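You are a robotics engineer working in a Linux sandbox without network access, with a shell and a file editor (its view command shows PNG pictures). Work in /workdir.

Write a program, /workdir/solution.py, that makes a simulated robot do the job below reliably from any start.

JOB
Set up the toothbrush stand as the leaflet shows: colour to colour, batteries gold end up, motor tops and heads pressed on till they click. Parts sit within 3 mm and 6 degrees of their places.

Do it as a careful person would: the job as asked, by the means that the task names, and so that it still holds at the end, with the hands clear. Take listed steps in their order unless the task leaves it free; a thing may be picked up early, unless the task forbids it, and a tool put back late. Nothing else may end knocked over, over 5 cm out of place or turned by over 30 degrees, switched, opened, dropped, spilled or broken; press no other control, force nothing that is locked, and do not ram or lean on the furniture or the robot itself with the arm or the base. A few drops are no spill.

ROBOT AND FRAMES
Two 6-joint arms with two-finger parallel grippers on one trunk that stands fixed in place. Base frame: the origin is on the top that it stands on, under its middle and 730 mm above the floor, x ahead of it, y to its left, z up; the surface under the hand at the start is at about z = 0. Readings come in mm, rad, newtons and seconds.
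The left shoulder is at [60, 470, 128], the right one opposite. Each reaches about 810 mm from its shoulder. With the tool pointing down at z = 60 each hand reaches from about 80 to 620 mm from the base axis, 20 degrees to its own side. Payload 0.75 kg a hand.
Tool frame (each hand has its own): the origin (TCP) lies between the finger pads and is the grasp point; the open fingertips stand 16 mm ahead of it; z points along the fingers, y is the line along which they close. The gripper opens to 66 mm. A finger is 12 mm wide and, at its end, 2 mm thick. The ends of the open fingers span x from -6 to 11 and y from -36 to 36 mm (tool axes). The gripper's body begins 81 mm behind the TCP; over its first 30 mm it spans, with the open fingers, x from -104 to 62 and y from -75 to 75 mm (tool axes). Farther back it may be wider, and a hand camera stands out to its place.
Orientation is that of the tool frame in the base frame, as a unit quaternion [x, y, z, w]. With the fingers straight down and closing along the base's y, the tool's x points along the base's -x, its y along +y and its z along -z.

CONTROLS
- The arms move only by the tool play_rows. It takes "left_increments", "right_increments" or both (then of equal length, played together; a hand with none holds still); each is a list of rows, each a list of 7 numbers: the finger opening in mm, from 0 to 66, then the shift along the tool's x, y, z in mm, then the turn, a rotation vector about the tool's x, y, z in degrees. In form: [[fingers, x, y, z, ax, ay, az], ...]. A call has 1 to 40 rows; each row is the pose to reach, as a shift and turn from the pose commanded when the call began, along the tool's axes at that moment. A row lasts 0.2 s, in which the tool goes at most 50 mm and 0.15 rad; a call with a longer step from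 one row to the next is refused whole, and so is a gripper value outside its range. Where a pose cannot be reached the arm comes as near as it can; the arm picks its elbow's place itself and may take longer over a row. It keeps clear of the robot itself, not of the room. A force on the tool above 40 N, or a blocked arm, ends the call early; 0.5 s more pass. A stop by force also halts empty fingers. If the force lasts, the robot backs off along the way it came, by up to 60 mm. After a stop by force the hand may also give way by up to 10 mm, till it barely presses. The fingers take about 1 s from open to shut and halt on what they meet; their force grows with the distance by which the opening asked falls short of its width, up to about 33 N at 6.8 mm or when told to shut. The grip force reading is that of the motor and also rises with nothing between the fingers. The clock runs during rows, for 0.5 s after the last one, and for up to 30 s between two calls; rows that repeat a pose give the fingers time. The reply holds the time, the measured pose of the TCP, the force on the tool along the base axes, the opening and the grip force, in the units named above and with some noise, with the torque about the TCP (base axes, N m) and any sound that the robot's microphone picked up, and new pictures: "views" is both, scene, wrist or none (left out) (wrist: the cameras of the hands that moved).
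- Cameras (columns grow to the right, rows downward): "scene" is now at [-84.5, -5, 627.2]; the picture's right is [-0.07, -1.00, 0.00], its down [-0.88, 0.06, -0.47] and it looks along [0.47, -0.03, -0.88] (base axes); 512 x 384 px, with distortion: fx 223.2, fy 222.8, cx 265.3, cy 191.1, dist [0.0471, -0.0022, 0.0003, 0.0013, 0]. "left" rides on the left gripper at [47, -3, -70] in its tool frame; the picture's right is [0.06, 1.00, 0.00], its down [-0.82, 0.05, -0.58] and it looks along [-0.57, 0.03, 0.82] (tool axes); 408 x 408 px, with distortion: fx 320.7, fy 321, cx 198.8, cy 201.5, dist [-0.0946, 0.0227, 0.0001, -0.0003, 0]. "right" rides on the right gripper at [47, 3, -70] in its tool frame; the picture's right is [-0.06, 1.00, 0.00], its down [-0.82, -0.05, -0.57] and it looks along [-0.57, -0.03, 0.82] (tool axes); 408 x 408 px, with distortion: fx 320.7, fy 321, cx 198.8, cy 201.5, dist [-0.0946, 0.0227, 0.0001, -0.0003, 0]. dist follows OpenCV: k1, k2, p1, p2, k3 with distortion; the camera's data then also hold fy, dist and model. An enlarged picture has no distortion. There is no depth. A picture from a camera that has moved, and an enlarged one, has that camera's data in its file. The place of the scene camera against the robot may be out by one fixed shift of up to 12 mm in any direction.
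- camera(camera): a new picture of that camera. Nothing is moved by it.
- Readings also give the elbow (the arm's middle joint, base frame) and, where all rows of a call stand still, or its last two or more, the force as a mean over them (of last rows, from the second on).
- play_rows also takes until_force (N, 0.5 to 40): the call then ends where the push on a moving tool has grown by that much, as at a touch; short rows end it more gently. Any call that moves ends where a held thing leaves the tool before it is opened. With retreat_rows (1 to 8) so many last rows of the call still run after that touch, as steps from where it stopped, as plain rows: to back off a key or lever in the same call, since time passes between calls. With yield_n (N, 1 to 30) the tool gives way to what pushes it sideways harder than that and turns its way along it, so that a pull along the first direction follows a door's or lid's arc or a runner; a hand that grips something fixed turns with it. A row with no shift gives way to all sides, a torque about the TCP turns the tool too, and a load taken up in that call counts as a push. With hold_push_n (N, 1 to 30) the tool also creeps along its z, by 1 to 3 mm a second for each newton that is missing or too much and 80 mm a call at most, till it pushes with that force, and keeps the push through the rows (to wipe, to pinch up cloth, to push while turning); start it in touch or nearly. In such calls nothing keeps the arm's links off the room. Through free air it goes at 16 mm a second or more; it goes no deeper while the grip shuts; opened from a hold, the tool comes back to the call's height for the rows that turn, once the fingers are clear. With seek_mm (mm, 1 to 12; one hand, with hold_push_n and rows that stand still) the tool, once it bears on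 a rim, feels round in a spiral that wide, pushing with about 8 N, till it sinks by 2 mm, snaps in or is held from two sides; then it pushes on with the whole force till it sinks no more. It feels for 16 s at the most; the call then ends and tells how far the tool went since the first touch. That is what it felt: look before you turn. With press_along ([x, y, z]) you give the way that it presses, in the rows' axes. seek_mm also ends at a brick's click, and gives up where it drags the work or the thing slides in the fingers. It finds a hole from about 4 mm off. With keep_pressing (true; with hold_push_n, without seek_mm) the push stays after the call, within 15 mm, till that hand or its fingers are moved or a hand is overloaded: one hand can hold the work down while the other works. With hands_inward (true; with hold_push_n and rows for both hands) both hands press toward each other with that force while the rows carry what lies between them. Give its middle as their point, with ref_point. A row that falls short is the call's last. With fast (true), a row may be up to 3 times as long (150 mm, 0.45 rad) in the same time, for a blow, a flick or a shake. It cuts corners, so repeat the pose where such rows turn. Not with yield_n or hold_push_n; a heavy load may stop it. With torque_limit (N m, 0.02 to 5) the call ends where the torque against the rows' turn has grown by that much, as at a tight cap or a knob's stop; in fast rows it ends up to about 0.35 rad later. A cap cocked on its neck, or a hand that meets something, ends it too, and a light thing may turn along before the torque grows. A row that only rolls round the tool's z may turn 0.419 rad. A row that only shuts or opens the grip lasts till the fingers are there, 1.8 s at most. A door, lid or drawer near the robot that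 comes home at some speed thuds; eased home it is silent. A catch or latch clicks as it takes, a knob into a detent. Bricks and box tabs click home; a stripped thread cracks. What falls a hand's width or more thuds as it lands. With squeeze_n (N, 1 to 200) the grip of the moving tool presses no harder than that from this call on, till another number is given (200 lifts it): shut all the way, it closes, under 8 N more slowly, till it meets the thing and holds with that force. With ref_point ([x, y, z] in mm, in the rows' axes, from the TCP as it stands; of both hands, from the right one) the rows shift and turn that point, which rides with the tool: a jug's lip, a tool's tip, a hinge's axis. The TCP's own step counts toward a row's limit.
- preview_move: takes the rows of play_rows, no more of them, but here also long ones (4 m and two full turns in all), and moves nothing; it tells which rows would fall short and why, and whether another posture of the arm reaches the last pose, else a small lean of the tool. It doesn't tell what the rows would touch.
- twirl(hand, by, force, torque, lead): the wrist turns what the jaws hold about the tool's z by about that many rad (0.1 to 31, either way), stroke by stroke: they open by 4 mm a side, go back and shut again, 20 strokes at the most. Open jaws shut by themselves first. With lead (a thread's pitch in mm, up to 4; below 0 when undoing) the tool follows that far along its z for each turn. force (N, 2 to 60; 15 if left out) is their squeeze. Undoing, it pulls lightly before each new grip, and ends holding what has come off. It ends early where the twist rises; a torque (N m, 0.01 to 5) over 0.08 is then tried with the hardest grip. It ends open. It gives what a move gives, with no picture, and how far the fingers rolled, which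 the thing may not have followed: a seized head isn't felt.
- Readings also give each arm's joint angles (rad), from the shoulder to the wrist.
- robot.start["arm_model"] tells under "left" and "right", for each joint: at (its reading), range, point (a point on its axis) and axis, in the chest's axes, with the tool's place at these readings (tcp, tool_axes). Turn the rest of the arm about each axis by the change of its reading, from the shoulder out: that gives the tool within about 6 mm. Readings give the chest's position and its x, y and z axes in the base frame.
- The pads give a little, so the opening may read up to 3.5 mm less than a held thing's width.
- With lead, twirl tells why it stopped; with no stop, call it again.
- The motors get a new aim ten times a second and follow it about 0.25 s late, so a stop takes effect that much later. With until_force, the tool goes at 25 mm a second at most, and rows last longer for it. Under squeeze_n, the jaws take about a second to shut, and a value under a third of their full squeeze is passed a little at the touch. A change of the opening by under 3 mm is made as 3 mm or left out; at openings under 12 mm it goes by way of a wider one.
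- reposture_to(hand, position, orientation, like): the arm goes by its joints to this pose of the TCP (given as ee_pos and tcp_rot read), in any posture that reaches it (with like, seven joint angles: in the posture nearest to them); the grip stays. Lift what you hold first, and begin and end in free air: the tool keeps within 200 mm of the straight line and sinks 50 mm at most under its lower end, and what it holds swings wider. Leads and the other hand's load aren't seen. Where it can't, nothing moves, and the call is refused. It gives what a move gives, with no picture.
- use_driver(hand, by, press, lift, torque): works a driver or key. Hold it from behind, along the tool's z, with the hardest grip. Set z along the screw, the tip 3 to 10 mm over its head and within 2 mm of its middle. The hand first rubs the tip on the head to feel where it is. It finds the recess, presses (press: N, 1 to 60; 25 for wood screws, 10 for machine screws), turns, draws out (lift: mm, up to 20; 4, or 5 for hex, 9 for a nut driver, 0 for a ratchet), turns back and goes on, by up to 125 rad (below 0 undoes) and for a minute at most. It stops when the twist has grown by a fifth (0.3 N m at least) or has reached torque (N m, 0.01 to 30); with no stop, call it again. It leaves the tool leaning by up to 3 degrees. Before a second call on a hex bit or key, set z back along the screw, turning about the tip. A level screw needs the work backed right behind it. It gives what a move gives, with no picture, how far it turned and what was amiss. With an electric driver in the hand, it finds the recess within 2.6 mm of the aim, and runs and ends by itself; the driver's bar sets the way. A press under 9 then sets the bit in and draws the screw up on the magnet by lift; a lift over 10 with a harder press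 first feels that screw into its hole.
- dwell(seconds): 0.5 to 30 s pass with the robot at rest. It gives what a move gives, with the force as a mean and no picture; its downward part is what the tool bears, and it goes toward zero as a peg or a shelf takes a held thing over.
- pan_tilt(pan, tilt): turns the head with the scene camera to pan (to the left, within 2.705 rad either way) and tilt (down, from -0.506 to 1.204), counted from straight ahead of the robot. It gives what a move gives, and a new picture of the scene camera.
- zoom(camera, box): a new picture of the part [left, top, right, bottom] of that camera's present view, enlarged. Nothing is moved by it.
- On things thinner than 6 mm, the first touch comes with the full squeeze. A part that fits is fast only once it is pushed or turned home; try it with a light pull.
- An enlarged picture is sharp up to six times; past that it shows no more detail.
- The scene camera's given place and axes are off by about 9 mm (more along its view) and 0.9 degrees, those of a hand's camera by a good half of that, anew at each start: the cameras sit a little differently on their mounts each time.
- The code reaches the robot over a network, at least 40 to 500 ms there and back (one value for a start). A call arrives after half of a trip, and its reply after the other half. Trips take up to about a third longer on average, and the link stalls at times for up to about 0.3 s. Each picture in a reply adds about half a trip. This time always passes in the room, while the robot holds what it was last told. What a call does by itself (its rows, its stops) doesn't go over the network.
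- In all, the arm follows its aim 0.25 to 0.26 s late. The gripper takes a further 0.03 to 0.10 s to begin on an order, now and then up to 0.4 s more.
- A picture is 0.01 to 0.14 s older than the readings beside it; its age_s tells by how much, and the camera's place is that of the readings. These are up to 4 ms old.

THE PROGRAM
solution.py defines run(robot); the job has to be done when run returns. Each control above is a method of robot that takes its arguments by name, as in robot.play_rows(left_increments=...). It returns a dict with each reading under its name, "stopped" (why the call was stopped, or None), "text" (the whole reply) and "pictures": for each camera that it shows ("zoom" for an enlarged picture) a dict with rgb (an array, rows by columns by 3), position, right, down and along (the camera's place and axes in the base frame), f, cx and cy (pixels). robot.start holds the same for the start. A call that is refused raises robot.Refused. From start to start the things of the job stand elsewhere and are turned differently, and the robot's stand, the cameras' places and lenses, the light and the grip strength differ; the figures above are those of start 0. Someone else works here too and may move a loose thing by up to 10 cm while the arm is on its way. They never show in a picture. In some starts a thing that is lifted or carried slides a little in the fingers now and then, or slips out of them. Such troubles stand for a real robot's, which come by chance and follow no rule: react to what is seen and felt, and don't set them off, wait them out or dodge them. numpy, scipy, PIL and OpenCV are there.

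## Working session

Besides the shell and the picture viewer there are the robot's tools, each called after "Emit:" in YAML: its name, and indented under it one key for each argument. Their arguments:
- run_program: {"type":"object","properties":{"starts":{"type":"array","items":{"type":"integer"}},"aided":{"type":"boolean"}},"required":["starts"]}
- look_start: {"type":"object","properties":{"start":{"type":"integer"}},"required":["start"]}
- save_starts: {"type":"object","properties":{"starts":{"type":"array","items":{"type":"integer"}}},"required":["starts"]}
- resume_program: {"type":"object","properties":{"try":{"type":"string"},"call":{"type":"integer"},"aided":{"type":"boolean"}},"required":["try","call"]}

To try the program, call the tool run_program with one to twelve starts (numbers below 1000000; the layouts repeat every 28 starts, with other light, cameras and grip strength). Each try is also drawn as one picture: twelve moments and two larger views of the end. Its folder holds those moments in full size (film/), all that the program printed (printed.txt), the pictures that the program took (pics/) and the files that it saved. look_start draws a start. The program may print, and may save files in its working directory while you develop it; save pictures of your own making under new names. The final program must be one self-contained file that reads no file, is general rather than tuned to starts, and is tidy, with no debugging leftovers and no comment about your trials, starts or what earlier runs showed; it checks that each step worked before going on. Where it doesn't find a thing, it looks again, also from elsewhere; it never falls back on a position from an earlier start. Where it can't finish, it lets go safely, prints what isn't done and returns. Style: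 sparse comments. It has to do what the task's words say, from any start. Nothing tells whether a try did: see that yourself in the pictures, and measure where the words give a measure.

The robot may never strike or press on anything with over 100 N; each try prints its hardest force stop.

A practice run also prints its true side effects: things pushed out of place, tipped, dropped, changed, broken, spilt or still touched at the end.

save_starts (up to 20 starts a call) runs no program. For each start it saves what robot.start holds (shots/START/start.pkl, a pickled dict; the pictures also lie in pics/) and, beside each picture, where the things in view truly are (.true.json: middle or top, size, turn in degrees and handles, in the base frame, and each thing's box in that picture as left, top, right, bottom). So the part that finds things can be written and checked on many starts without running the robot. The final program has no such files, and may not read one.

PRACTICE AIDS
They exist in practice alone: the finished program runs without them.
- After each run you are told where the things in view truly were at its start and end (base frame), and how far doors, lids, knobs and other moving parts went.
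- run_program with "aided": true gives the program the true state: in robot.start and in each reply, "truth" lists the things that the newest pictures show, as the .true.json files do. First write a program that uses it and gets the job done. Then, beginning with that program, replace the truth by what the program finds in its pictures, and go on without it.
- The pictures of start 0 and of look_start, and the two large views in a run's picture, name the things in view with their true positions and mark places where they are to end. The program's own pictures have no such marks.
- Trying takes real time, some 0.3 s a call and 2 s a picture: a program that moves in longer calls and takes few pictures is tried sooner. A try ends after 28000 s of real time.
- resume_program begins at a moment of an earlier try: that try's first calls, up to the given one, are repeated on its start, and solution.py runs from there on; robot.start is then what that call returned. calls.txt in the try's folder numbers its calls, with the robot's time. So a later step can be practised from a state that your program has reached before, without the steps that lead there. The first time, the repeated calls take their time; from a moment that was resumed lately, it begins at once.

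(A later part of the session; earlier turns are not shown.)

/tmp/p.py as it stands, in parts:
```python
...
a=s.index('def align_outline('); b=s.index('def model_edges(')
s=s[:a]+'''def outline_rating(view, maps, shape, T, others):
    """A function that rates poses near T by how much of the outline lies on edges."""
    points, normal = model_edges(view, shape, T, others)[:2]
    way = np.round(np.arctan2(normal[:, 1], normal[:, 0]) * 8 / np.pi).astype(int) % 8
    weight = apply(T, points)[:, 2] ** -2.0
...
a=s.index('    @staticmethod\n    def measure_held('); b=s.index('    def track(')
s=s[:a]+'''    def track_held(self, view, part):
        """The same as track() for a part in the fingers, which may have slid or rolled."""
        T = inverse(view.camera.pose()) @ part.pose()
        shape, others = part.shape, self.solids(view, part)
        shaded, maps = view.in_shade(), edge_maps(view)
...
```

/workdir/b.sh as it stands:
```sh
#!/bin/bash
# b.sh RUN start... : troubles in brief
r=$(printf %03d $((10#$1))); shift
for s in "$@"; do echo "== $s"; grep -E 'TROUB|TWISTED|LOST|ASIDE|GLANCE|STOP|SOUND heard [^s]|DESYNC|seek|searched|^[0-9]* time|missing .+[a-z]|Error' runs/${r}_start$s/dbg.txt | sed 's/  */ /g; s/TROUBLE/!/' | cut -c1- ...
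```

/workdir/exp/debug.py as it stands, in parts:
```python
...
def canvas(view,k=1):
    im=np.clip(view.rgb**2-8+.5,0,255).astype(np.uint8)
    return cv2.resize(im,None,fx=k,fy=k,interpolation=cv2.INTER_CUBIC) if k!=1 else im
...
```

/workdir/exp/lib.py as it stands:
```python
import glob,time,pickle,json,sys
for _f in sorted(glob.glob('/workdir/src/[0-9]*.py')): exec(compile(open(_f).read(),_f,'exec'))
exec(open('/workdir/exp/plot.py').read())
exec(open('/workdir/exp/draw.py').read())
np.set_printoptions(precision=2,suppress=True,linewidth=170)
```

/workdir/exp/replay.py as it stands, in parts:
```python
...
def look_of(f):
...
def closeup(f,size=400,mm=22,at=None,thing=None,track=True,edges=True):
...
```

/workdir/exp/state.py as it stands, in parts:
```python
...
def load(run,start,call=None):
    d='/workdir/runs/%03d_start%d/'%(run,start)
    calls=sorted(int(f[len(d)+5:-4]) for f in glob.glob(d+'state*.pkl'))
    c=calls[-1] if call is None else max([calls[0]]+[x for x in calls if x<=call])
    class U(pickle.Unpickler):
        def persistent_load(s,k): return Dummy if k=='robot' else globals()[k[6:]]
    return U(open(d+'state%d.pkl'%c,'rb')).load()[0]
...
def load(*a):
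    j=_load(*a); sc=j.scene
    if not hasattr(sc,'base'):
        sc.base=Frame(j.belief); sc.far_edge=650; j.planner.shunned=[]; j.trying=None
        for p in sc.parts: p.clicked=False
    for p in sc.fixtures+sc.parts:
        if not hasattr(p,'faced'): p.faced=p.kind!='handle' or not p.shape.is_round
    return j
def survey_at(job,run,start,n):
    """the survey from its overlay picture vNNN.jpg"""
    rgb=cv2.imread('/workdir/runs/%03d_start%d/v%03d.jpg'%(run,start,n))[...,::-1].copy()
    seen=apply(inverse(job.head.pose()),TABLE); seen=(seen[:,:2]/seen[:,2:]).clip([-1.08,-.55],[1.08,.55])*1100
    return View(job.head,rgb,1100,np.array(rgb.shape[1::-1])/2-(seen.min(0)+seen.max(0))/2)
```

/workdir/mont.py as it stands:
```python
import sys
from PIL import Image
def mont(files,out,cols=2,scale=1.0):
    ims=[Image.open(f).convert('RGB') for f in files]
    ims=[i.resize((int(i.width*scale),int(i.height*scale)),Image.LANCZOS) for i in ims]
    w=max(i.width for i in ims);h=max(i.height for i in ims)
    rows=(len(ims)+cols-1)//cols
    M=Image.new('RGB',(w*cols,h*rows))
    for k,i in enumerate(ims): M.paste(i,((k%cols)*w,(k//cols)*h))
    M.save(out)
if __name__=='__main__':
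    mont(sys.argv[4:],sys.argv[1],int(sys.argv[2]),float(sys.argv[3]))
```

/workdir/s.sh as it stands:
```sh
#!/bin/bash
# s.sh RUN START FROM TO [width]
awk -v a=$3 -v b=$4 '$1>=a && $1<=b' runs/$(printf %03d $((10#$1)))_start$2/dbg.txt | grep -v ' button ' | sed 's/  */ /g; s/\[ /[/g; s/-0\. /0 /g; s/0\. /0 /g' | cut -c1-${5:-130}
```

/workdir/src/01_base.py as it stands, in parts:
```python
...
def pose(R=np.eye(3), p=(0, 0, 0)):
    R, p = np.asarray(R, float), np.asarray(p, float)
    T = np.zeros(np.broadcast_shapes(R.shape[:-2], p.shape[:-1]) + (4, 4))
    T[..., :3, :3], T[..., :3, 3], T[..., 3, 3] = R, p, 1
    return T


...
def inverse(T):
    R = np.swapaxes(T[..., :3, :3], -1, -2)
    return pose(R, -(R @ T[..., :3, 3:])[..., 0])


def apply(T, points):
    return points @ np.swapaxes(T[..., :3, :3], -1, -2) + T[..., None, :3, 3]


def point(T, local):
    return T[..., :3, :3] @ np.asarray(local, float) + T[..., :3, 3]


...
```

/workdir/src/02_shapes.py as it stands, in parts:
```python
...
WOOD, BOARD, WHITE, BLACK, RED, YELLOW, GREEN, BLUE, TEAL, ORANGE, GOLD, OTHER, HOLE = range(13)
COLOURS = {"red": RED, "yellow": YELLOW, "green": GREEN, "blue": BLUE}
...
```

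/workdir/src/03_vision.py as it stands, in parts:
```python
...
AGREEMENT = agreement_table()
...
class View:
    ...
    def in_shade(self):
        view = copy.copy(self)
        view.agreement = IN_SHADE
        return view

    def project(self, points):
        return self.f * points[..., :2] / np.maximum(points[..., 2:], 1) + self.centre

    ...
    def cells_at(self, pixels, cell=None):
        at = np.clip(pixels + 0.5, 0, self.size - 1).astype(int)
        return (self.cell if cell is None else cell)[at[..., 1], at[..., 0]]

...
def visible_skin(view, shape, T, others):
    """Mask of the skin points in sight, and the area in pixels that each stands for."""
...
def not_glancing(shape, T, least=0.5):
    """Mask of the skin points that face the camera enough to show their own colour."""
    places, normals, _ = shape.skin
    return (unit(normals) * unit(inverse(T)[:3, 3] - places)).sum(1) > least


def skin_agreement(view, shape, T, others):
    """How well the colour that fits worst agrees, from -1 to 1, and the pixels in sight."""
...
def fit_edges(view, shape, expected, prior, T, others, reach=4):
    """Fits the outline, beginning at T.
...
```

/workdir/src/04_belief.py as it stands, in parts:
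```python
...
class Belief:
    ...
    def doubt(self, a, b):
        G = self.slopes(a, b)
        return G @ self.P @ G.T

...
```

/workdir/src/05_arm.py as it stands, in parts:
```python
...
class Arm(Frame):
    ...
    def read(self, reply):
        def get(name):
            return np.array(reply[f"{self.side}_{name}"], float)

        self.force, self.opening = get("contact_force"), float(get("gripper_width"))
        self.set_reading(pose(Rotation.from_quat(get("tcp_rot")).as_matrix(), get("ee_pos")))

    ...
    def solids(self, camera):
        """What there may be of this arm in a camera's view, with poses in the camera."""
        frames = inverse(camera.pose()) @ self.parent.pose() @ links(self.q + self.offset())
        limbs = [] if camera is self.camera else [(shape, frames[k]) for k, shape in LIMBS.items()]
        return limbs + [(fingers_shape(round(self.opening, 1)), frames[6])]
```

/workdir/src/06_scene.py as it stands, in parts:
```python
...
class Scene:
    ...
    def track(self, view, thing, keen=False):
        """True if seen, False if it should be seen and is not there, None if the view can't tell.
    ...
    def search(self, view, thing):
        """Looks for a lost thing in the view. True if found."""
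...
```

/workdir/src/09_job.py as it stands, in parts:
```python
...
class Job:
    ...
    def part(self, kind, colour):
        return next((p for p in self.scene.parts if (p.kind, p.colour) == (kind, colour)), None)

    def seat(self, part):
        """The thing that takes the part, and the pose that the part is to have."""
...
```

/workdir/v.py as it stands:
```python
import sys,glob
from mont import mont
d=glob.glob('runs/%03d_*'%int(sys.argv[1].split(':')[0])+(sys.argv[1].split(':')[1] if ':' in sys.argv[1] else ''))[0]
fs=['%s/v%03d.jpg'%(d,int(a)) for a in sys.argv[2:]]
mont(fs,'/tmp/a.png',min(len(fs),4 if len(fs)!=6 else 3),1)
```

```bash
cd /workdir; cat > e.sh <<'E'
#!/bin/bash
# e.sh RUN start...: troubles, printed text, last review
r=$(printf %03d $((10#$1))); ./b.sh "$@" | sed 's/[0-9]* searched seat [^|]*| //g'; shift
for s in "$@"; do cat runs/${r}_start$s/printed.txt; echo -n "$s "; grep REVIEW runs/${r}_start$s/dbg.txt | tail -1 | tr -d "'(),[]" | awk '{printf "tube %s |",$4; for(i=8;i<=NF;i+=4) printf " %s",$i; print ""}'; done
E
chmod +x e.sh; ./e.sh 42 68 69 70 71 72 73
```

```text
== 68
251 SOUND heard thud | 255 ! the battery is not home | 276 searched True 82 | 542 TWISTED tube [18.9] [-0.6] | (+1) 807 time 1064 | 
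== 69
83 ! the tube cannot be lined up | 109 LOST yellow top | 715 time 1010 | 
== 70
20 survey 1 missing ['battery'] | 82 GLANCE battery 23 | 82 ! the battery has been moved | 492 TWISTED blue handle [3.9] [-0.3] | 764 TWISTED red handle [1.5 5.2] [-2.2 1.2] | 778 TWISTED green handle [-3.4 -5.4] [ 1.3 -0.7] | 779 time 1175 | 
== 71
20 survey 1 missing ['battery'] | 82 GLANCE yellow top 21 | 82 ! the yellow top has been moved | 99 LOST yellow top | 216 GLANCE battery 62 | 216 ! the battery has been moved | 299 ! the battery has gone | 589 TWISTED green handle [-10.8] [1.] | 920 TWISTED yellow handle [3.2 4.1] [-1.1 -0.5] | 921 time 1142 | 
== 72
51 ASIDE green handle | 251 ! the battery has gone | 709 ! the blue head does not go in | 752 TWISTED blue handle [4.2] [0.] | 913 TWISTED green handle [-4. -5.4] [ 0. -1.4] | 914 time 1286 | 
== 73
(+1) 694 time 938 | 
68 tube -0.3 | 0.3 -0.3 -1.8 2.3 0.4 0.3 -2.7 2.0
69 tube 0.1 | -0.2 -0.3 0.2 1.1 0.5 2.2 2.0 0.2
70 tube -0.3 | 1.5 -0.7 -3.4 0.3 5.2 3.1 -5.4 -0.3
71 tube 1.5 | -1.1 3.2 -0.1 2.3 0.6 4.1 2.4 2.0
72 tube 0.1 | -1.8 -0.3 -4.0 -0.3 4.0 -2.2 -5.4 -1.1
73 tube 1.7 | 2.6 -0.0 0.8 -1.8 3.8 2.4 2.4 -2.9
```

```bash
cd /workdir && ./s.sh 42 68 232 256 130; python3 v.py 42:68 $(./s.sh 42 68 240 256 | grep -o ' v[0-9]*' | tr -d ' v' | tail -6 | tr '\n' ' '); for x in "42 71 299" "42 72 251" "41 65 311" "40 61 250"; do set -- $x; echo "== $x"; ./s.sh $1 $2 $(($3-12)) $3 110 | tail -8; done
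```

```text
233 v74 None d [0 0 0 0 0 -0.] cam 0.2 n6 
233 hover [0.2 1.8 43.6 -0.1 -0.2 0.1]
234 entered [0.1 0.3 28.9 0.3 -0.1 0.1] [0.9 -0.4 3.4]
235 down [1.7 1.9 11.9 1.1 -0.5 0.2] [-3.2 1.3 17.9]
238 v75 None d [0 0 0 0 0 -0.] cam 0.2 n7 
238 hover [-0.1 0.8 43.8 0.3 0 0 ]
239 entered [0 0.4 29. 0.2 -0.2 0 ] [0.2 -0.3 3.4]
240 down [1.4 0 10 0.8 -0.3 -0.1] [-3.6 3.4 19.2]
243 v76 None d [0 0 0 0 0 -0.] cam 0.1 n6 GONE beaker 
243 hover [-0.4 0.2 43. 0.2 -0.1 0.1]
244 entered [-0.6 0.9 28.3 0.5 0 0 ] [0.2 -1.7 3.2]
245 down [0.7 5.4 11.5 1.6 -0.7 0 ] [-1.2 0.9 17. ]
248 v77 None d [0 0 0 0 0 -0.] cam 0.2 n5 
248 hover [0.4 -0.2 42.4 0.2 -0.1 0.1]
249 entered [-1.3 2.3 29.2 0 0.1 0.1] [0.8 -0.4 3.1]
250 down [-0.2 4.3 9.5 1.3 -0.3 0 ] [0.9 -2.4 15.8]
251 SOUND heard thud
253 v78 None d [-0.2 -0.1 -0.1 0 0 0 ] cam 0.4 n7 
253 SET battery [0.6 9. 1.2 0 ] False
255 v79 True d [-2.8 -7.1 -7.4 -5.3 1.1 -0.1] cam 0.8 n12 GONE beaker 
255 SET again battery [6.3 1. 4.3 0 ]
255 TROUBLE the battery is not home
== 42 71 299
292 hover [0.6 -1.5 39.8 -0.8 -0.3 -0.1]
293 entered [0.6 0.3 27.7 0 -0.1 -0.1] [1.6 -0.8 2.5]
294 down [0.3 0.9 2.4 0.2 0 0.1] [0.9 -1.5 4.5]
297 v85 True d [-0.6 -0.4 -2.1 -0.8 0.1 0 ] cam 0.2 n8 
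297 SET battery [0.4 0.5 0.7 0 ] False
297 ===== battery 382s
299 v86 False d [0 0 0 0 0 0.] cam 0.0 n0 GONE battery 
299 TROUBLE the battery has gone
== 42 72 251
245 v79 True d [-0.2 -1.5 -2.1 0.8 -0.3 0 ] cam 0.2 n8 
245 SET battery [0.6 0.1 1.2 0 ] False
245 ===== battery 317s
247 v80 True d [9.3 7.7 4.5 9.6 -12.6 -0.2] cam 0.3 n2 
247 plan battery cost 7.6 left tilt 50 at 46 room 11.7
247 hover at 45
251 v81 False d [-0.4 0.1 0.1 0.1 -0.1 0.2] cam 1.0 n2 GONE battery 
251 TROUBLE the battery has gone
== 41 65 311
305 v99 True d [-1.1 0.2 1.6 -0.2 0.1 -0.1] cam 1.3 n1 
305 plan battery cost 19.6 left tilt 115 at 44 room 3.8
305 hover at 45
309 v100 True d [0.2 -0.3 -1.3 0.1 -0.1 0 ] cam 1.0 n1 
309 plan battery cost 19.5 left tilt 115 at 44 room 3.9
309 hover at 45
311 v101 False d [0 0 0 0 0 0.] cam 0.0 n0 GONE battery 
311 TROUBLE the battery has gone
== 40 61 250
243 hover [0.6 0 41.4 0.2 0 0 ]
244 entered [0.2 0 30.3 -0.4 -0.1 -0.1] [1.4 -1.4 3.6]
245 down [-0.2 0.1 3.8 -0.4 0 0 ] [0.7 -1.6 3.9]
248 v81 True d [-0.4 1.3 -2.9 -0.4 -0.4 0 ] cam 0.4 n10 
248 SET battery [1.3 0.8 0.9 0 ] False
248 ===== battery 387s
250 v82 False d [0 0 0 0 0 0.] cam 0.0 n0 GONE battery 
250 TROUBLE the battery has gone
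```

View /tmp/a.png

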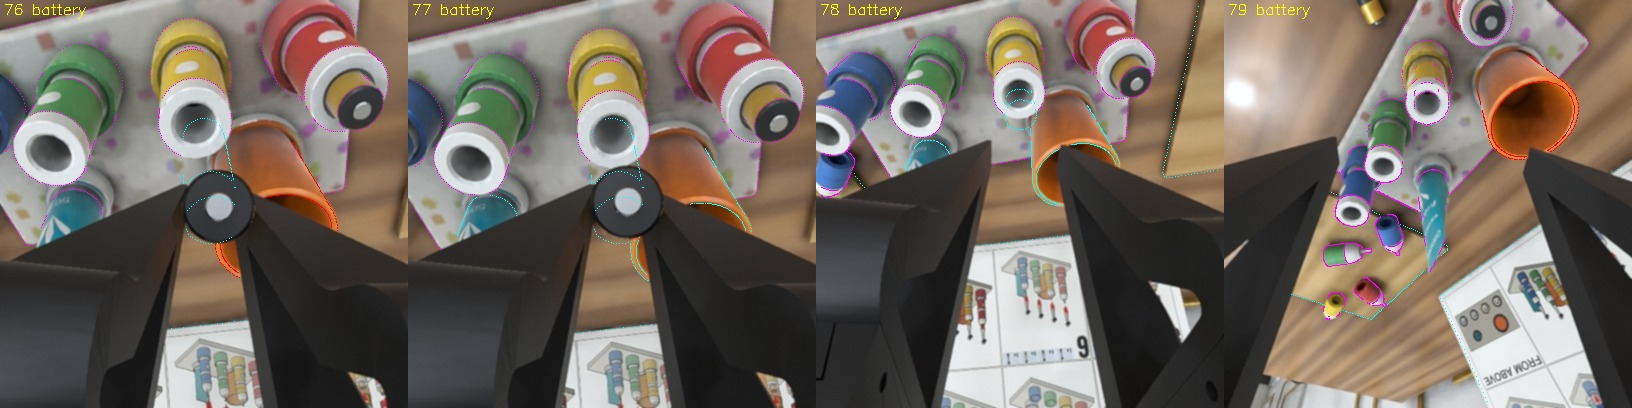

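```bash
cd /workdir && ./s.sh 42 68 212 232 130; for d in runs/04[012]_start* runs/03[12]_start*; do awk -v d=${d#runs/} '/closed/{h=1} / SET |TROUB|=====/{h=0} /=====/{p=$3" "$4} / v[0-9]+ /{ if(h){n++; if($3=="None"){k++; s=s" "$1":"$2"("p")"}} } END{if(k)print d,k"/"n,s}' $d/dbg.txt; done | cut -c1-330; python3 v.py 42:68 $(./s.sh 42 68 216 232 | grep -o ' v[0-9]*' | tr -d ' v' | tail -5 | tr '\n' ' ')
```

```text
213 v66 True d [0.5 -0.1 0.1 0 -0.9 0.2] cam 0.3 n2 
215 v67 True d [0.3 0 0.1 0.1 -0.3 0 ] cam 0.2 n2 
215 at grasp [-0.8 0.4 0 -0.3 0.1 0 ]
216 closed 12.6 want 14.0
218 v68 True d [-0.1 0 0.2 0.5 0.3 0 ] cam 0.4 n2 
218 goes to 0 [235.2 156.6 59.5] left 0.0
220 v69 True d [0 0.1 -0.2 0.1 0 0 ] cam 0.6 n9 
222 v70 True d [0 0 0.1 0 0 0 ] cam 0.3 n7 
222 hover [-1.2 1.9 42.4 0.3 -0.1 0.3]
224 v71 True d [0.4 0 -1.6 -1.6 -1.8 0 ] cam 0.2 n7 
224 hover [0.4 -1.4 39.3 -2. -1.7 0.1]
226 v72 True d [0.2 -0.7 -0.9 -5. -2.3 0 ] cam 0.3 n7 
226 hover [1.5 -2.7 40.7 -5.1 -2.6 -0.2]
228 v73 None d [0 0 0 0 0 0.] cam 0.2 n5 
228 hover [0.5 0.1 41.1 -0.1 0 -0.1]
229 entered [-0.4 1.6 30.7 0.4 -0.3 0.2] [-0.8 -1.4 6.1]
230 down [3.4 -0.5 12.2 1.3 -0.8 -0.1] [-4.6 2.9 18.8]
040_start59 3/109  411:v124(blue top) 413:v125(blue top) 415:v126(blue top)
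040_start60 1/110  707:v228(yellow head)
041_start64 2/127  344:v117(blue top) 537:v179(tube 637s)
042_start68 6/131  228:v73(battery 268s) 233:v74(battery 268s) 238:v75(battery 268s) 243:v76(battery 268s) 248:v77(battery 268s) 253:v78(battery 268s)
042_start70 2/114  373:v116(blue top) 377:v118(blue top)
031_start41 1/135  496:v166(tube 879s)
031_start44 1/131  495:v156(red top)
032_start59 1/96  221:v63(green handle)
```

View /tmp/a.png

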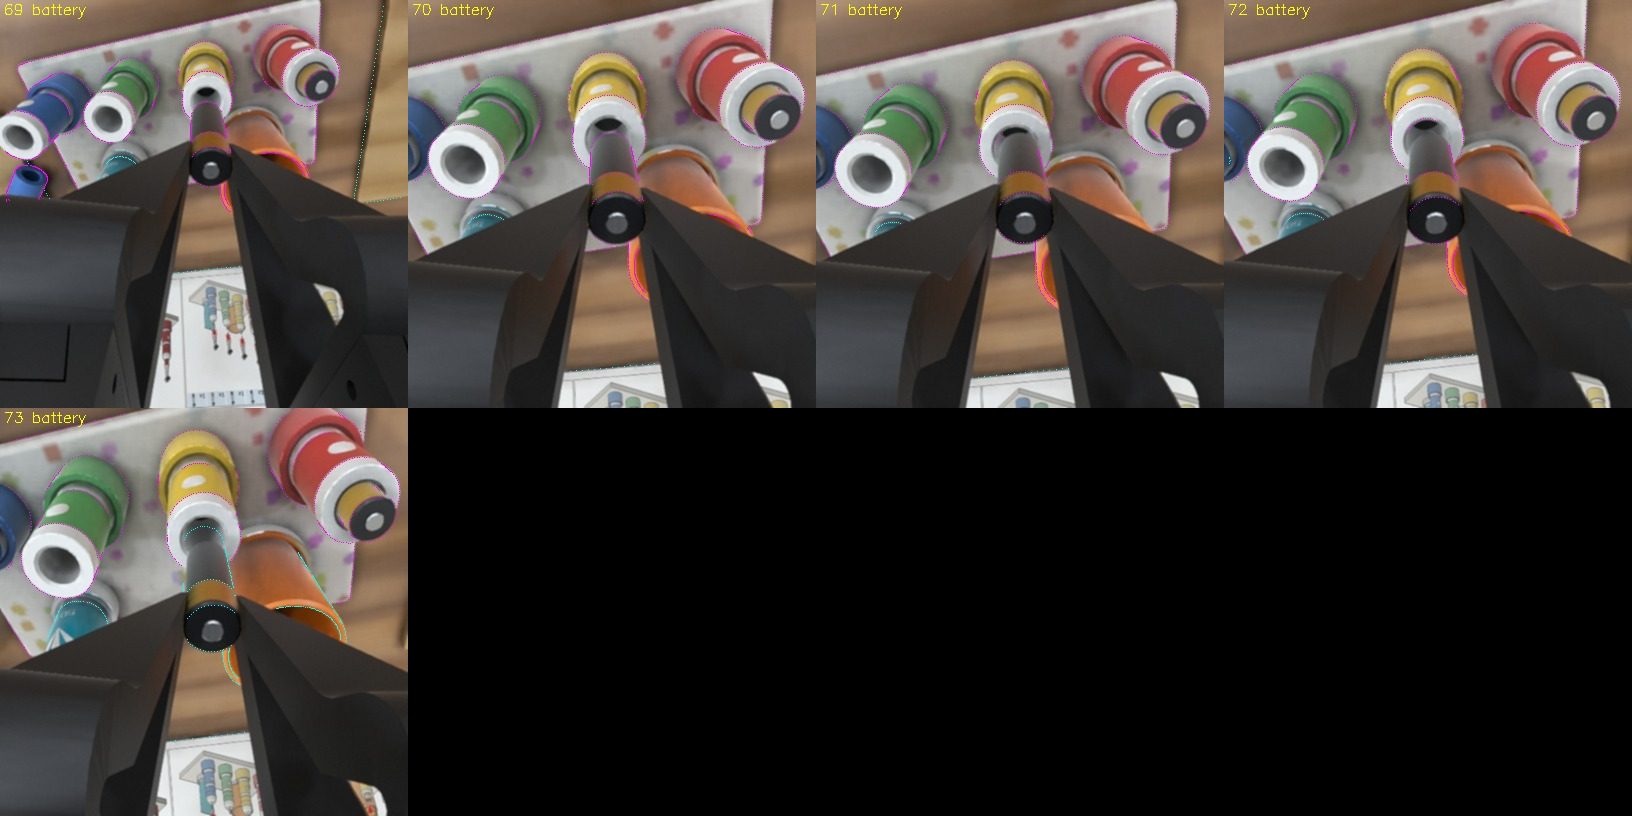

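```bash
cd /workdir && tail -c 1100 exp/replay.py; cat > /tmp/a.py <<'E'
exec(open('/workdir/exp/replay.py').read())
import re
DEBUG=1
for d in sorted(glob.glob('/workdir/runs/04[012]_start*')):
    L=open(d+'/dbg.txt').read().split('\n'); h=0; prev=''; name=''
    for i,l in enumerate(L):
        if '=====' in l: name=' '.join(l.split()[2:-1])
        if ' closed ' in l: h=1; prev='lift'
        if re.search(r' SET |TROUB|=====',l): h=0
        if re.search(r' entered| down | press| wiggled| twisted',l): prev='contact'
        m=re.search(r' v(\d+) (\w+) d \[(.*?)\]',l)
        if m and h:
            v=np.array(m[3].split(),float); hov=' hover ' in L[i+1]
            kind=prev if prev in('lift','contact') else 'steady' if hov else 'travel'
            if kind=='steady' and (np.abs(v[:3]).max()>1.5 or np.abs(v[3:5]).max()>1.5 or m[2]=='None'):
                print(d[-11:],m[1],name,m[2],v,end=' ')
                sc,view,t=look_of(d+'/l%03d.pkl'%int(m[1]))[:3]; sc.track(view,t)
            prev=''
E
python3 /tmp/a.py 2>&1 | cut -c1-170 | tail -40
```

```text
_on(hand)
    old=sc.solids; sc.solids=lambda v,but: old(v,but)+[(fingers_shape(round(o,1)),T) for o,T in d['fingers']]
    return sc,View(sc.head,cv2.imdecode(d['rgb'],1),d['f'],d['centre']),(sc.fixtures+sc.parts)[d['target']]
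def overlay(sc,v,k=1,only=None):
    im=canvas(v,k)
    for th in only or sc.known(): draw(im,v,th.shape,inverse(v.camera.pose())@th.pose(),sc.solids(v,th),k=k)
    return im
def closeup(f,size=400,mm=22,at=None,thing=None,track=True,edges=True):
    sc,v,t=look_of(f); t=t if thing is None else [x for x in sc.known() if x.name==thing][0]
    r=sc.track(v,t) if track else None
    T=inverse(v.camera.pose())@t.pose(); p=point(T,t.shape.middle if at is None else at); u=v.project(p); k=size/2/(mm*v.f/p[2])
    M=np.array([[k,0,size/2-k*u[0]],[0,k,size/2-k*u[1]]]); im=cv2.warpAffine(canvas(v),M,(size,size),flags=cv2.INTER_CUBIC)
    if edges:
        for q in v.project(apply(T,model_edges(v,t.shape,T,sc.solids(v,t))[0]))*k+M[:,2]: cv2.circle(im,tuple(int(a+.5) for a in q),1,(255,0,255),-1)
    cv2.putText(im,'%s %s'%(f[-7:-4],r),(3,14),0,.5,(255,255,0)); return im
040_start59 124 blue top None [-0. -0. -0. -0.  0. -0.] held 0.00/0.00 None None
040_start59 125 blue top None [ 0.  0.  0. -0.  0.  0.] held 0.00/0.00 None None
040_start59 126 blue top None [ 0.  0.  0. -0.  0.  0.] held 0.00/0.00 None None
041_start64 12 tube True [-0.5 -1.8 -2.4  0.8 -0.7  0.5] held 0.68/0.81 [ 0. -1. -3.  1.  0.  0.] 0.77 15
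041_start65 81 battery True [-0.1 -0.7 -0.5 -3.4  0.1  0. ] held 0.75/0.79 [-0. -3. -1. -4.  0.  0.] 0.67 48
041_start65 82 battery True [-0.1  0.3  1.   2.4 -0.2 -0. ] held 0.75/0.76 [ 0.  1.  2.  3. -1. -0.] 0.69 23
041_start66 86 battery True [ 0.6 -0.2 -1.9 -3.2 -3.9 -0. ] held 0.65/0.77 [ 2. -2. -2. -4. -4.  0.] 0.80 128
041_start66 87 battery True [ 0.5 -0.5 -0.3 -1.9 -1.6  0. ] held 0.70/0.70 [ 2. -1. -1. -3. -3. -0.] 0.70 45
042_start68 71 battery True [ 0.4  0.  -1.6 -1.6 -1.8  0. ] held 0.74/0.79 [ 1. -0. -2. -2. -2.  0.] 0.89 26
042_start68 72 battery True [ 0.2 -0.7 -0.9 -5.  -2.3 -0. ] held 0.73/0.80 [ 1. -3. -1. -5. -2. -0.] 0.85 59
042_start68 73 battery None [ 0. -0.  0.  0.  0.  0.] held 0.00/0.00 None None
042_start68 96 battery True [-0.8 -0.7 -1.9 -4.2  6.7  0. ] held 0.72/0.69 [-4. -2. -1. -3.  6. -0.] 0.86 123
042_start68 97 battery True [ 0.4  0.3  2.7  3.9 -6.4  0. ] held 0.62/0.66 [ 3.  2.  3.  4. -6.  0.] 0.85 168
042_start69 22 tube True [ -2.   -0.2  -0.    0.2  -4.3 -12.2] held 0.64/0.69 [  2.  -0.  -0.   0.  -4. -13.] 0.75 271
042_start69 26 tube True [-0.7  0.1  0.4  0.7 -4.7  6. ] held 0.00/0.82 [ 4.  1.  0.  1. -5. -7.] 0.85 148
042_start70 118 blue top None [-0.  0.  0.  0.  0.  0.] held 0.00/0.00 None None
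```

```bash
cd /workdir && cat > /tmp/a.py <<'E'
exec(open('/workdir/exp/replay.py').read())
rows=[]
for d,ns in (('041_start66',(83,84,85,86,87)),('042_start68',(94,95,96,97,98)),('042_start68',(69,70,71,72,73))):
    rows.append(np.hstack([closeup('/workdir/runs/%s/l%03d.pkl'%(d,n),300,20) for n in ns]))
cv2.imwrite('/tmp/a.png',np.vstack(rows)[...,::-1])
E
python3 /tmp/a.py; ./s.sh 41 66 270 284 100
```

```text
272 v89 True d [-1.4 1.3 4.9 8.6 8.1 0 ] cam 0.2 n8 
272 hover [-4.8 5.8 51.3 9.2 7.9 0.2]
274 v90 True d [0 0 0.1 0.1 0.3 0 ] cam 0.4 n9 GONE beaker 
276 v91 True d [-0.1 0 0.1 0 0.2 0 ] cam 0.2 n8 
276 hover [-0.7 -8.4 38. -0.6 0.1 -0.1]
278 v92 True d [0.2 0 0.1 0.1 -0.3 0 ] cam 0.1 n8 
278 hover [-1. -3.3 41.8 0.7 -0.4 -0.1]
280 v93 True d [-0.1 -0.1 0 -0.1 0.2 0 ] cam 0.2 n8 
280 hover [-2.5 -6.8 35. -0.5 0.4 -0.1]
282 v94 True d [0.1 0.1 0 0.2 -0.2 0 ] cam 0.2 n8 
282 hover [-0.3 -4.9 41.5 0.4 -0.3 0 ]
284 v95 True d [-0.1 -0.1 0 -0.2 0.2 0 ] cam 0.2 n8 
284 hover [-1.7 -7.2 35.1 -0.5 0.3 0.1]
284 TROUBLE the battery cannot be lined up
```

View /tmp/a.png

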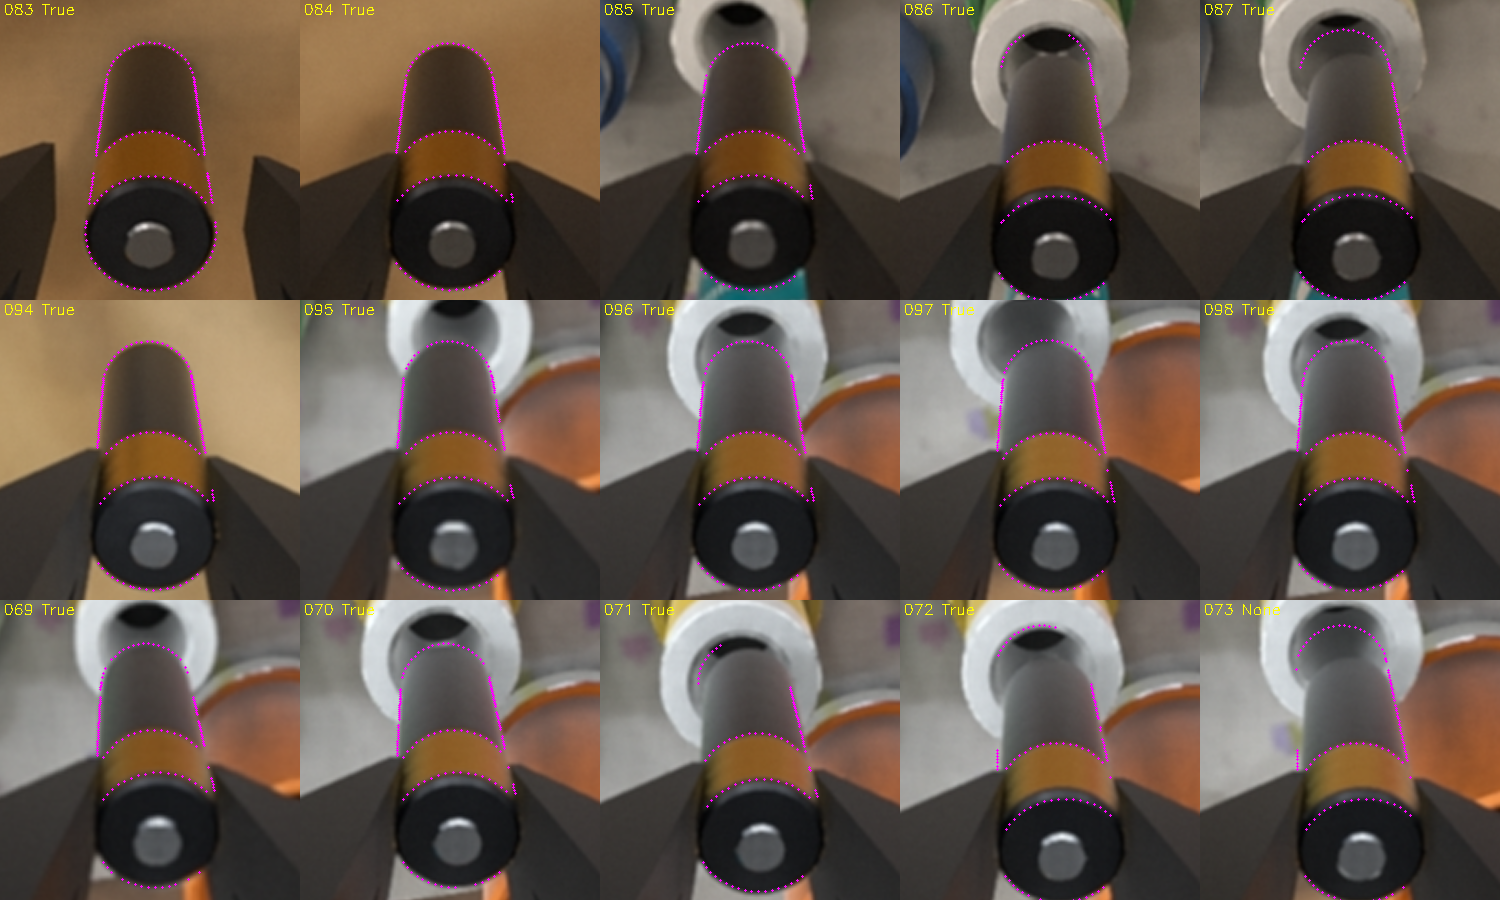

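```bash
cd /workdir && grep -n -A22 '^def visible_skin\|^def skin_agreement\|^def not_glancing' src/03_vision.py | cut -d- -f2- | grep -v '^$' | head -70; cat > /tmp/a.py <<'E'
exec(open('/workdir/exp/replay.py').read())
import re
res=[]
for d in sorted(glob.glob('/workdir/runs/04[012]_start*')):
    L=open(d+'/dbg.txt').read().split('\n'); out=[]
    for i,l in enumerate(L):
        if re.search('SET (again )?battery',l):
            m=re.search(r' v(\d+) (\w+) d',L[i-1])
            sc,v,t=look_of(d+'/l%03d.pkl'%int(m[1])); r=sc.track(v,t,True)
            shape,T=t.shape,inverse(v.camera.pose())@t.pose()
            mask,area=visible_skin(v,shape,T,sc.solids(v,t)); mask&=(shape.skin[2]==GOLD)&not_glancing(shape,T,0.2)
            ag=AGREEMENT[v.cells_at(v.project(apply(T,shape.skin[0][mask])))]
            out.append('%s%d/%.2f'%('' if r else str(r),mask.sum(),(ag[:,GOLD]>0).mean() if mask.any() else -1))
    print(d[-11:],*out)
E
python3 /tmp/a.py 2>&1 | tail -20
```

```text
132:def visible_skin(view, shape, T, others):
    """Mask of the skin points in sight, and the area in pixels that each stands for."""
    places, normals, _ = shape.skin
    seen = apply(T, places)
    area = -((normals @ T[:3, :3].T) * seen).sum(1) * view.f ** 2 / np.maximum(seen[:, 2], 15) ** 3
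    mask = area > 0
    mask[mask] = in_sight(view, seen[mask], [(shape, T)] + others)
    return mask, area
def skin_scores(view, shape, poses, mask=slice(None), cell=None):
    """For each pose: the pixels that have the model's colours, less those that have others."""
    places, normals, colours = (v[mask] for v in shape.skin)
    seen = apply(poses, places)
    facing = inverse(poses)[:, :3, 3] @ normals.T - (places * normals).sum(1)
    area = np.maximum(facing, 0) * view.f ** 2 / np.maximum(seen[..., 2], 15) ** 3
    return (view.agreement[view.cells_at(view.project(seen), cell), colours] * area).sum(1)
151:def not_glancing(shape, T, least=0.5):
    """Mask of the skin points that face the camera enough to show their own colour."""
    places, normals, _ = shape.skin
    return (unit(normals) * unit(inverse(T)[:3, 3] - places)).sum(1) > least
157:def skin_agreement(view, shape, T, others):
    """How well the colour that fits worst agrees, from -1 to 1, and the pixels in sight."""
    mask, area = visible_skin(view, shape, T, others)
    mask &= shape.skin[2] != OTHER
    pixels = area[mask].sum()
    mask &= not_glancing(shape, T)
    places, colours, area = shape.skin[0][mask], shape.skin[2][mask], area[mask]
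    agree = view.agreement[view.cells_at(view.project(apply(T, places))), colours]
    means = [np.average(agree[colours == c], weights=area[colours == c]) for c in set(colours)
             if area[colours == c].sum() > 0.12 * area.sum() and (colours == c).sum() > 5]
    return min(means, default=0.15), pixels
def nudged(T, steps):
    return T @ pose(turn(steps[..., 3:]), steps[..., :3])
def best_pose(T, prior, rate, count):
    """The pose within the prior that rate(poses, round) likes best, by rounds of random tries."""
    rng = np.random.default_rng(0)
    values, axes = np.linalg.eigh(prior)
    root = axes * np.sqrt(np.maximum(values, 0))
    mean, shape_of = np.zeros(6), np.eye(6) * 1.3
040_start46 28/0.00 29/0.00 55/0.67 54/0.72
040_start47 34/0.00 33/0.00 34/0.00 56/0.68
040_start57 31/0.00 29/0.00 32/0.00 39/0.00
040_start59 39/0.00 35/0.00 56/0.64 53/0.64
040_start60 28/0.00 28/0.00 31/0.00 52/0.73
040_start61 29/0.00 28/0.00 51/0.76 52/0.79
041_start62 31/0.00 28/0.00 25/0.00 29/0.00
041_start63 34/0.00 27/0.00 29/0.00 56/0.70
041_start64 31/0.00 31/0.00 31/0.00 29/0.00
041_start65 34/0.00 25/0.00 26/0.00 47/0.49
041_start66 27/0.00 31/0.00 26/0.00 56/0.64
041_start67 32/0.00 30/0.00 32/0.00 47/0.57
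042_start68 27/0.00 None38/0.00 43/0.00 34/0.00 27/0.00 44/0.43
042_start69 32/0.00 32/0.00 28/0.00 28/0.00
042_start70 33/0.00 26/0.00 52/0.71 48/0.56
042_start71 28/0.00 31/0.00 28/0.00 30/0.00
042_start72 31/0.00 52/0.75 47/0.47 56/0.82
042_start73 31/0.00 27/0.00 28/0.00 52/0.73
```

```bash
cd /workdir && cat > /tmp/a.py <<'E'
exec(open('/workdir/exp/state.py').read())
import re
tiles=[]
for d in sorted(glob.glob('/workdir/runs/04[012]_start*')):
    run,s=int(d.split('/')[-1][:3]),int(d.split('start')[-1])
    L=open(d+'/dbg.txt').read().split('\n')
    for i,l in enumerate(L):
        m=re.match(r'(\d+) survey (\d+)',l)
        if not m or not glob.glob(d+'/state%s.pkl'%m[1]): continue
        j=load(run,s,int(m[1])); sc=j.scene
        cells=[p for p in sc.parts if p.kind=='battery' and p.state=='set' and j.part('top',p.colour).state!='set']
        if not cells: continue
        v=survey_at(j,run,s,int(m[2])); out=[]
        for c in COLOURS:
            if j.part('top',c).state=='set': continue
            t=cells[0]; keep=t.colour; t.colour=c; T=inverse(v.camera.pose())@j.seat(t)[1]; t.colour=keep
            shape=t.shape; others=[x for x in sc.solids(v,t) if x[0] is not shape and x[0].radius!=shape.radius]
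            mask,area=visible_skin(v,shape,T,others); mask&=(shape.skin[2]==GOLD)&not_glancing(shape,T,0.2)
            ag=AGREEMENT[v.cells_at(v.project(apply(T,shape.skin[0][mask])))]
            out.append('%s%d/%.2f'%('+' if c in [p.colour for p in cells] else '-',mask.sum(),(ag[:,GOLD]>0).mean() if mask.any() else -1))
        u=v.project(point(inverse(v.camera.pose())@sc.stand.pose(),(-34,0,80))).astype(int)
        tiles.append(canvas(v)[u[1]-70:u[1]+70,u[0]-200:u[0]+200])
        print(run,s,m[1],*out)
tiles+=[tiles[0]*0]*(-len(tiles)%3)
cv2.imwrite('/tmp/a.png',np.vstack([np.hstack(tiles[i:i+3]) for i in range(0,len(tiles),3)])[...,::-1])
E
python3 /tmp/a.py 2>&1 | tail -20
```

```text
40 59 438 +52/0.33 +55/0.36
40 60 301 +51/0.43 +51/0.37 +47/0.32 +48/0.38
40 61 267 +52/0.35 +52/0.40 +51/0.39 -47/0.00
41 62 304 +51/0.33 +47/0.38 +48/0.33 +51/0.43
41 65 328 +51/0.55 +55/0.44 +51/0.47 -52/0.00
41 65 415 +51/0.53 +55/0.45 +51/0.39 +52/0.37
41 66 310 +48/0.27 +52/0.35 -51/0.00 -47/0.00
42 68 272 +51/0.43 -51/0.00 -47/0.00 -52/0.00
42 71 316 +51/0.43 +52/0.44 -52/0.00 -52/0.00
42 72 268 +52/0.42 +51/0.39 -51/0.00 -51/0.00
```

View /tmp/a.png

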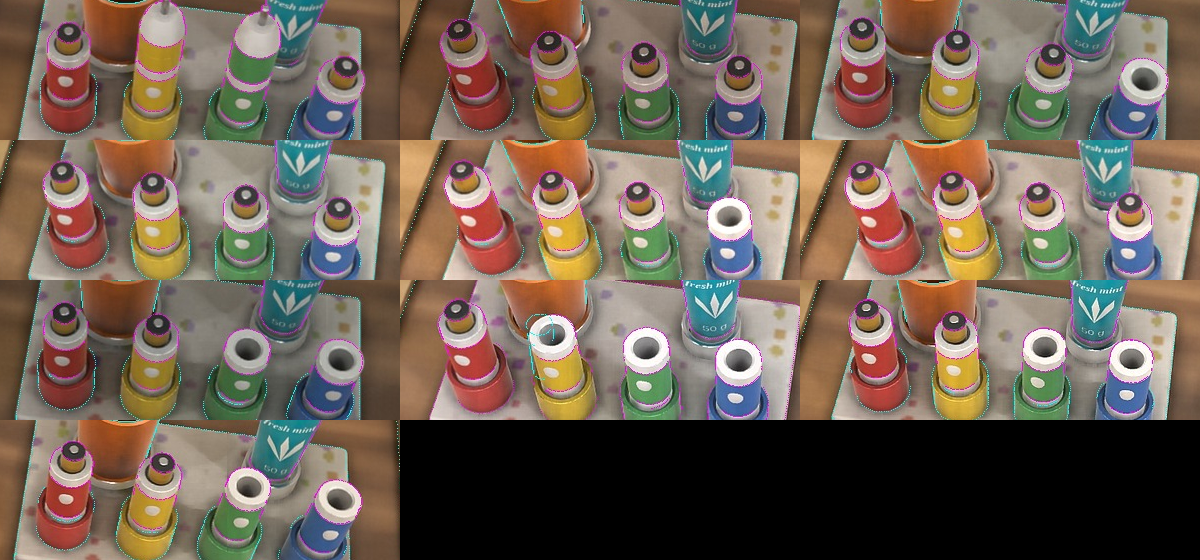

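```bash
cd /workdir && python3 - <<'E'
import cv2,numpy as np
fs=['042_start71/v086','042_start72/v080','042_start72/v081','040_start61/v082','041_start65/v099','041_start65/v100','041_start65/v101','041_start65/v103']
ims=[cv2.resize(cv2.imread('runs/%s.jpg'%f),(340,340),interpolation=cv2.INTER_AREA) for f in fs]
cv2.imwrite('/tmp/a.png',np.vstack([np.hstack(ims[:4]),np.hstack(ims[4:])]))
E
./s.sh 42 71 299 330 100 | head -8;  ./s.sh 42 72 251 280 100 | head -8; ./s.sh 41 65 295 340 100 | head -22
```

```text
299 v86 False d [0 0 0 0 0 0.] cam 0.0 n0 GONE battery 
299 TROUBLE the battery has gone
316 survey 87 missing []
316 ===== battery 397s
316 plan battery cost 3.2 left tilt 0 at 42 room 20.0
316 hover at 45
320 v88 True d [-0.8 -0.8 -0.2 -0.3 -0.1 0 ] cam 0.8 n1 
320 plan battery cost 3.2 left tilt 0 at 42 room 20.0
251 v81 False d [-0.4 0.1 0.1 0.1 -0.1 0.2] cam 1.0 n2 GONE battery 
251 TROUBLE the battery has gone
268 survey 82 missing []
268 ===== battery 343s
270 v83 True d [-1.6 -4.5 3.4 3.3 -1.5 -1. ] cam 1.0 n2 
270 plan battery cost 9.6 left tilt 59 at 46 room 6.6
270 hover at 45
274 v84 True d [-1.6 -1.7 0.2 0 0.3 -0.1] cam 1.3 n6 
296 v96 True d [0.1 0 -0.1 0 0 0 ] cam 0.7 n9 
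298 v97 True d [0.2 0 0 0 -0.4 0 ] cam 0.2 n8 
298 hover [0.5 0.1 41.7 0.1 -0.3 0 ]
299 entered [-0.3 0.6 29. 0.2 -0.1 -0.1] [1.1 -1.5 3.3]
300 down [-0.3 0.8 0.5 0.1 0 0.2] [1.3 -2.1 4. ]
303 v98 True d [-0.4 -0.7 -1.1 -0.1 -0.6 0 ] cam 0.5 n10 
303 SET battery [0.6 -1.8 0.8 0 ] False
303 ===== battery 347s
305 v99 True d [-1.1 0.2 1.6 -0.2 0.1 -0.1] cam 1.3 n1 
305 plan battery cost 19.6 left tilt 115 at 44 room 3.8
305 hover at 45
309 v100 True d [0.2 -0.3 -1.3 0.1 -0.1 0 ] cam 1.0 n1 
309 plan battery cost 19.5 left tilt 115 at 44 room 3.9
309 hover at 45
311 v101 False d [0 0 0 0 0 0.] cam 0.0 n0 GONE battery 
311 TROUBLE the battery has gone
328 survey 102 missing ['battery']
328 ===== battery 371s
330 seek battery True 103
330 ===== battery 374s
332 v104 True d [0 -1.4 -0.5 1.4 1.5 0.1] cam 0.9 n1 
332 plan battery cost 18.9 left tilt -115 at 44 room 5.9
```

View /tmp/a.png

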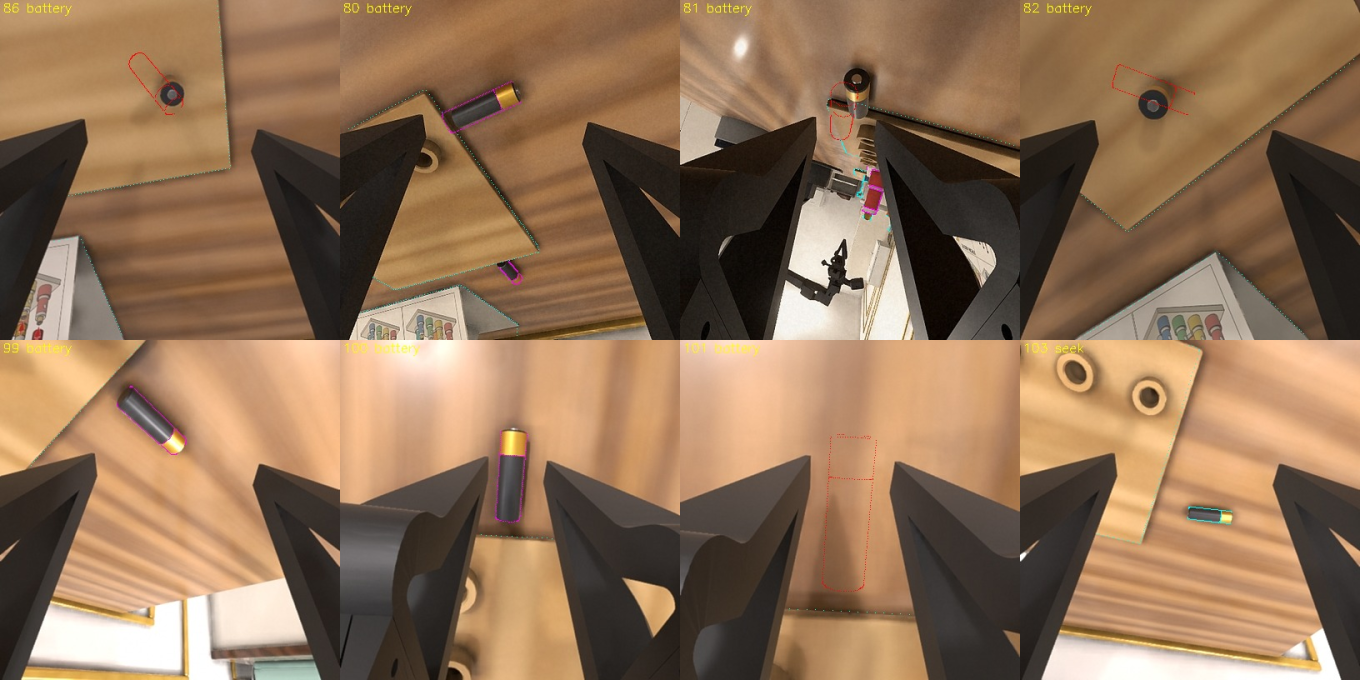

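```bash
cd /workdir && cat > /tmp/a.py <<'E'
exec(open('/workdir/exp/replay.py').read())
ims=[]
for f in ('040_start59/l123','040_start59/l124','041_start64/l117','042_start70/l116','042_start70/l118'):
    f='/workdir/runs/%s.pkl'%f
    sc,v,t=look_of(f); T=inverse(v.camera.pose())@t.pose(); others=sc.solids(v,t); prior=sc.belief.doubt(v.camera,t)
    fit=fit_edges(v.in_shade(),t.shape,T,prior,T,others,3)
    mask,area=visible_skin(v,t.shape,T,others); mask&=not_glancing(t.shape,T)
    u=v.project(apply(T,t.shape.skin[0][mask])); ag=v.in_shade().agreement[v.cells_at(u),t.shape.skin[2][mask]]; col=t.shape.skin[2][mask]
    print(f[-20:],fit and fit[2],skin_agreement(v.in_shade(),t.shape,T,others),[(c,(col==c).sum(),ag[col==c].mean().round(2)) for c in set(col)])
    ims.append(closeup(f,300,26))
cv2.imwrite('/tmp/a.png',np.hstack(ims)[...,::-1])
E
python3 /tmp/a.py; sed -n 1,50p src/03_vision.py | grep -n 'BLUE\|WHITE\|IN_SHADE'
```

```text
040_start59/l123.pkl 0.8699186991869918 (np.float64(0.25814228623009794), np.float64(15991.031673979676)) [(np.int64(2), np.int64(36), np.float32(0.99)), (np.int64(7), np.int64(78), np.float32(0.22))]
040_start59/l124.pkl 0.805668016194332 (np.float64(-0.6045827553631551), np.float64(27623.777371223194)) [(np.int64(2), np.int64(36), np.float32(0.96)), (np.int64(7), np.int64(78), np.float32(-0.6))]
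041_start64/l117.pkl 0.3333333333333333 (np.float64(0.6916580209062445), np.float64(558.2485592613511)) [(np.int64(2), np.int64(6), np.float32(0.68))]
042_start70/l116.pkl 0.6984732824427481 (np.float64(-0.07545238441543951), np.float64(11921.286928093477)) [(np.int64(2), np.int64(42), np.float32(0.94)), (np.int64(7), np.int64(76), np.float32(-0.14))]
042_start70/l118.pkl 0.753968253968254 (np.float64(-0.3741841978103358), np.float64(20610.92375406326)) [(np.int64(2), np.int64(42), np.float32(1.0)), (np.int64(7), np.int64(76), np.float32(-0.39))]
6:    (WHITE, 0.15, (0.06, 0.08, 5.00), (0.045, 0.06, 0.35), 0.6),
11:    (BLUE, 0.02, (-0.36, -0.39, 4.35), (0.12, 0.13, 0.38), 0.7),
46:IN_SHADE = AGREEMENT.copy()  # under the hand, white may look as dark as black
47:IN_SHADE[:, WHITE] = AGREEMENT[:, [WHITE, BLACK]].max(1)
```

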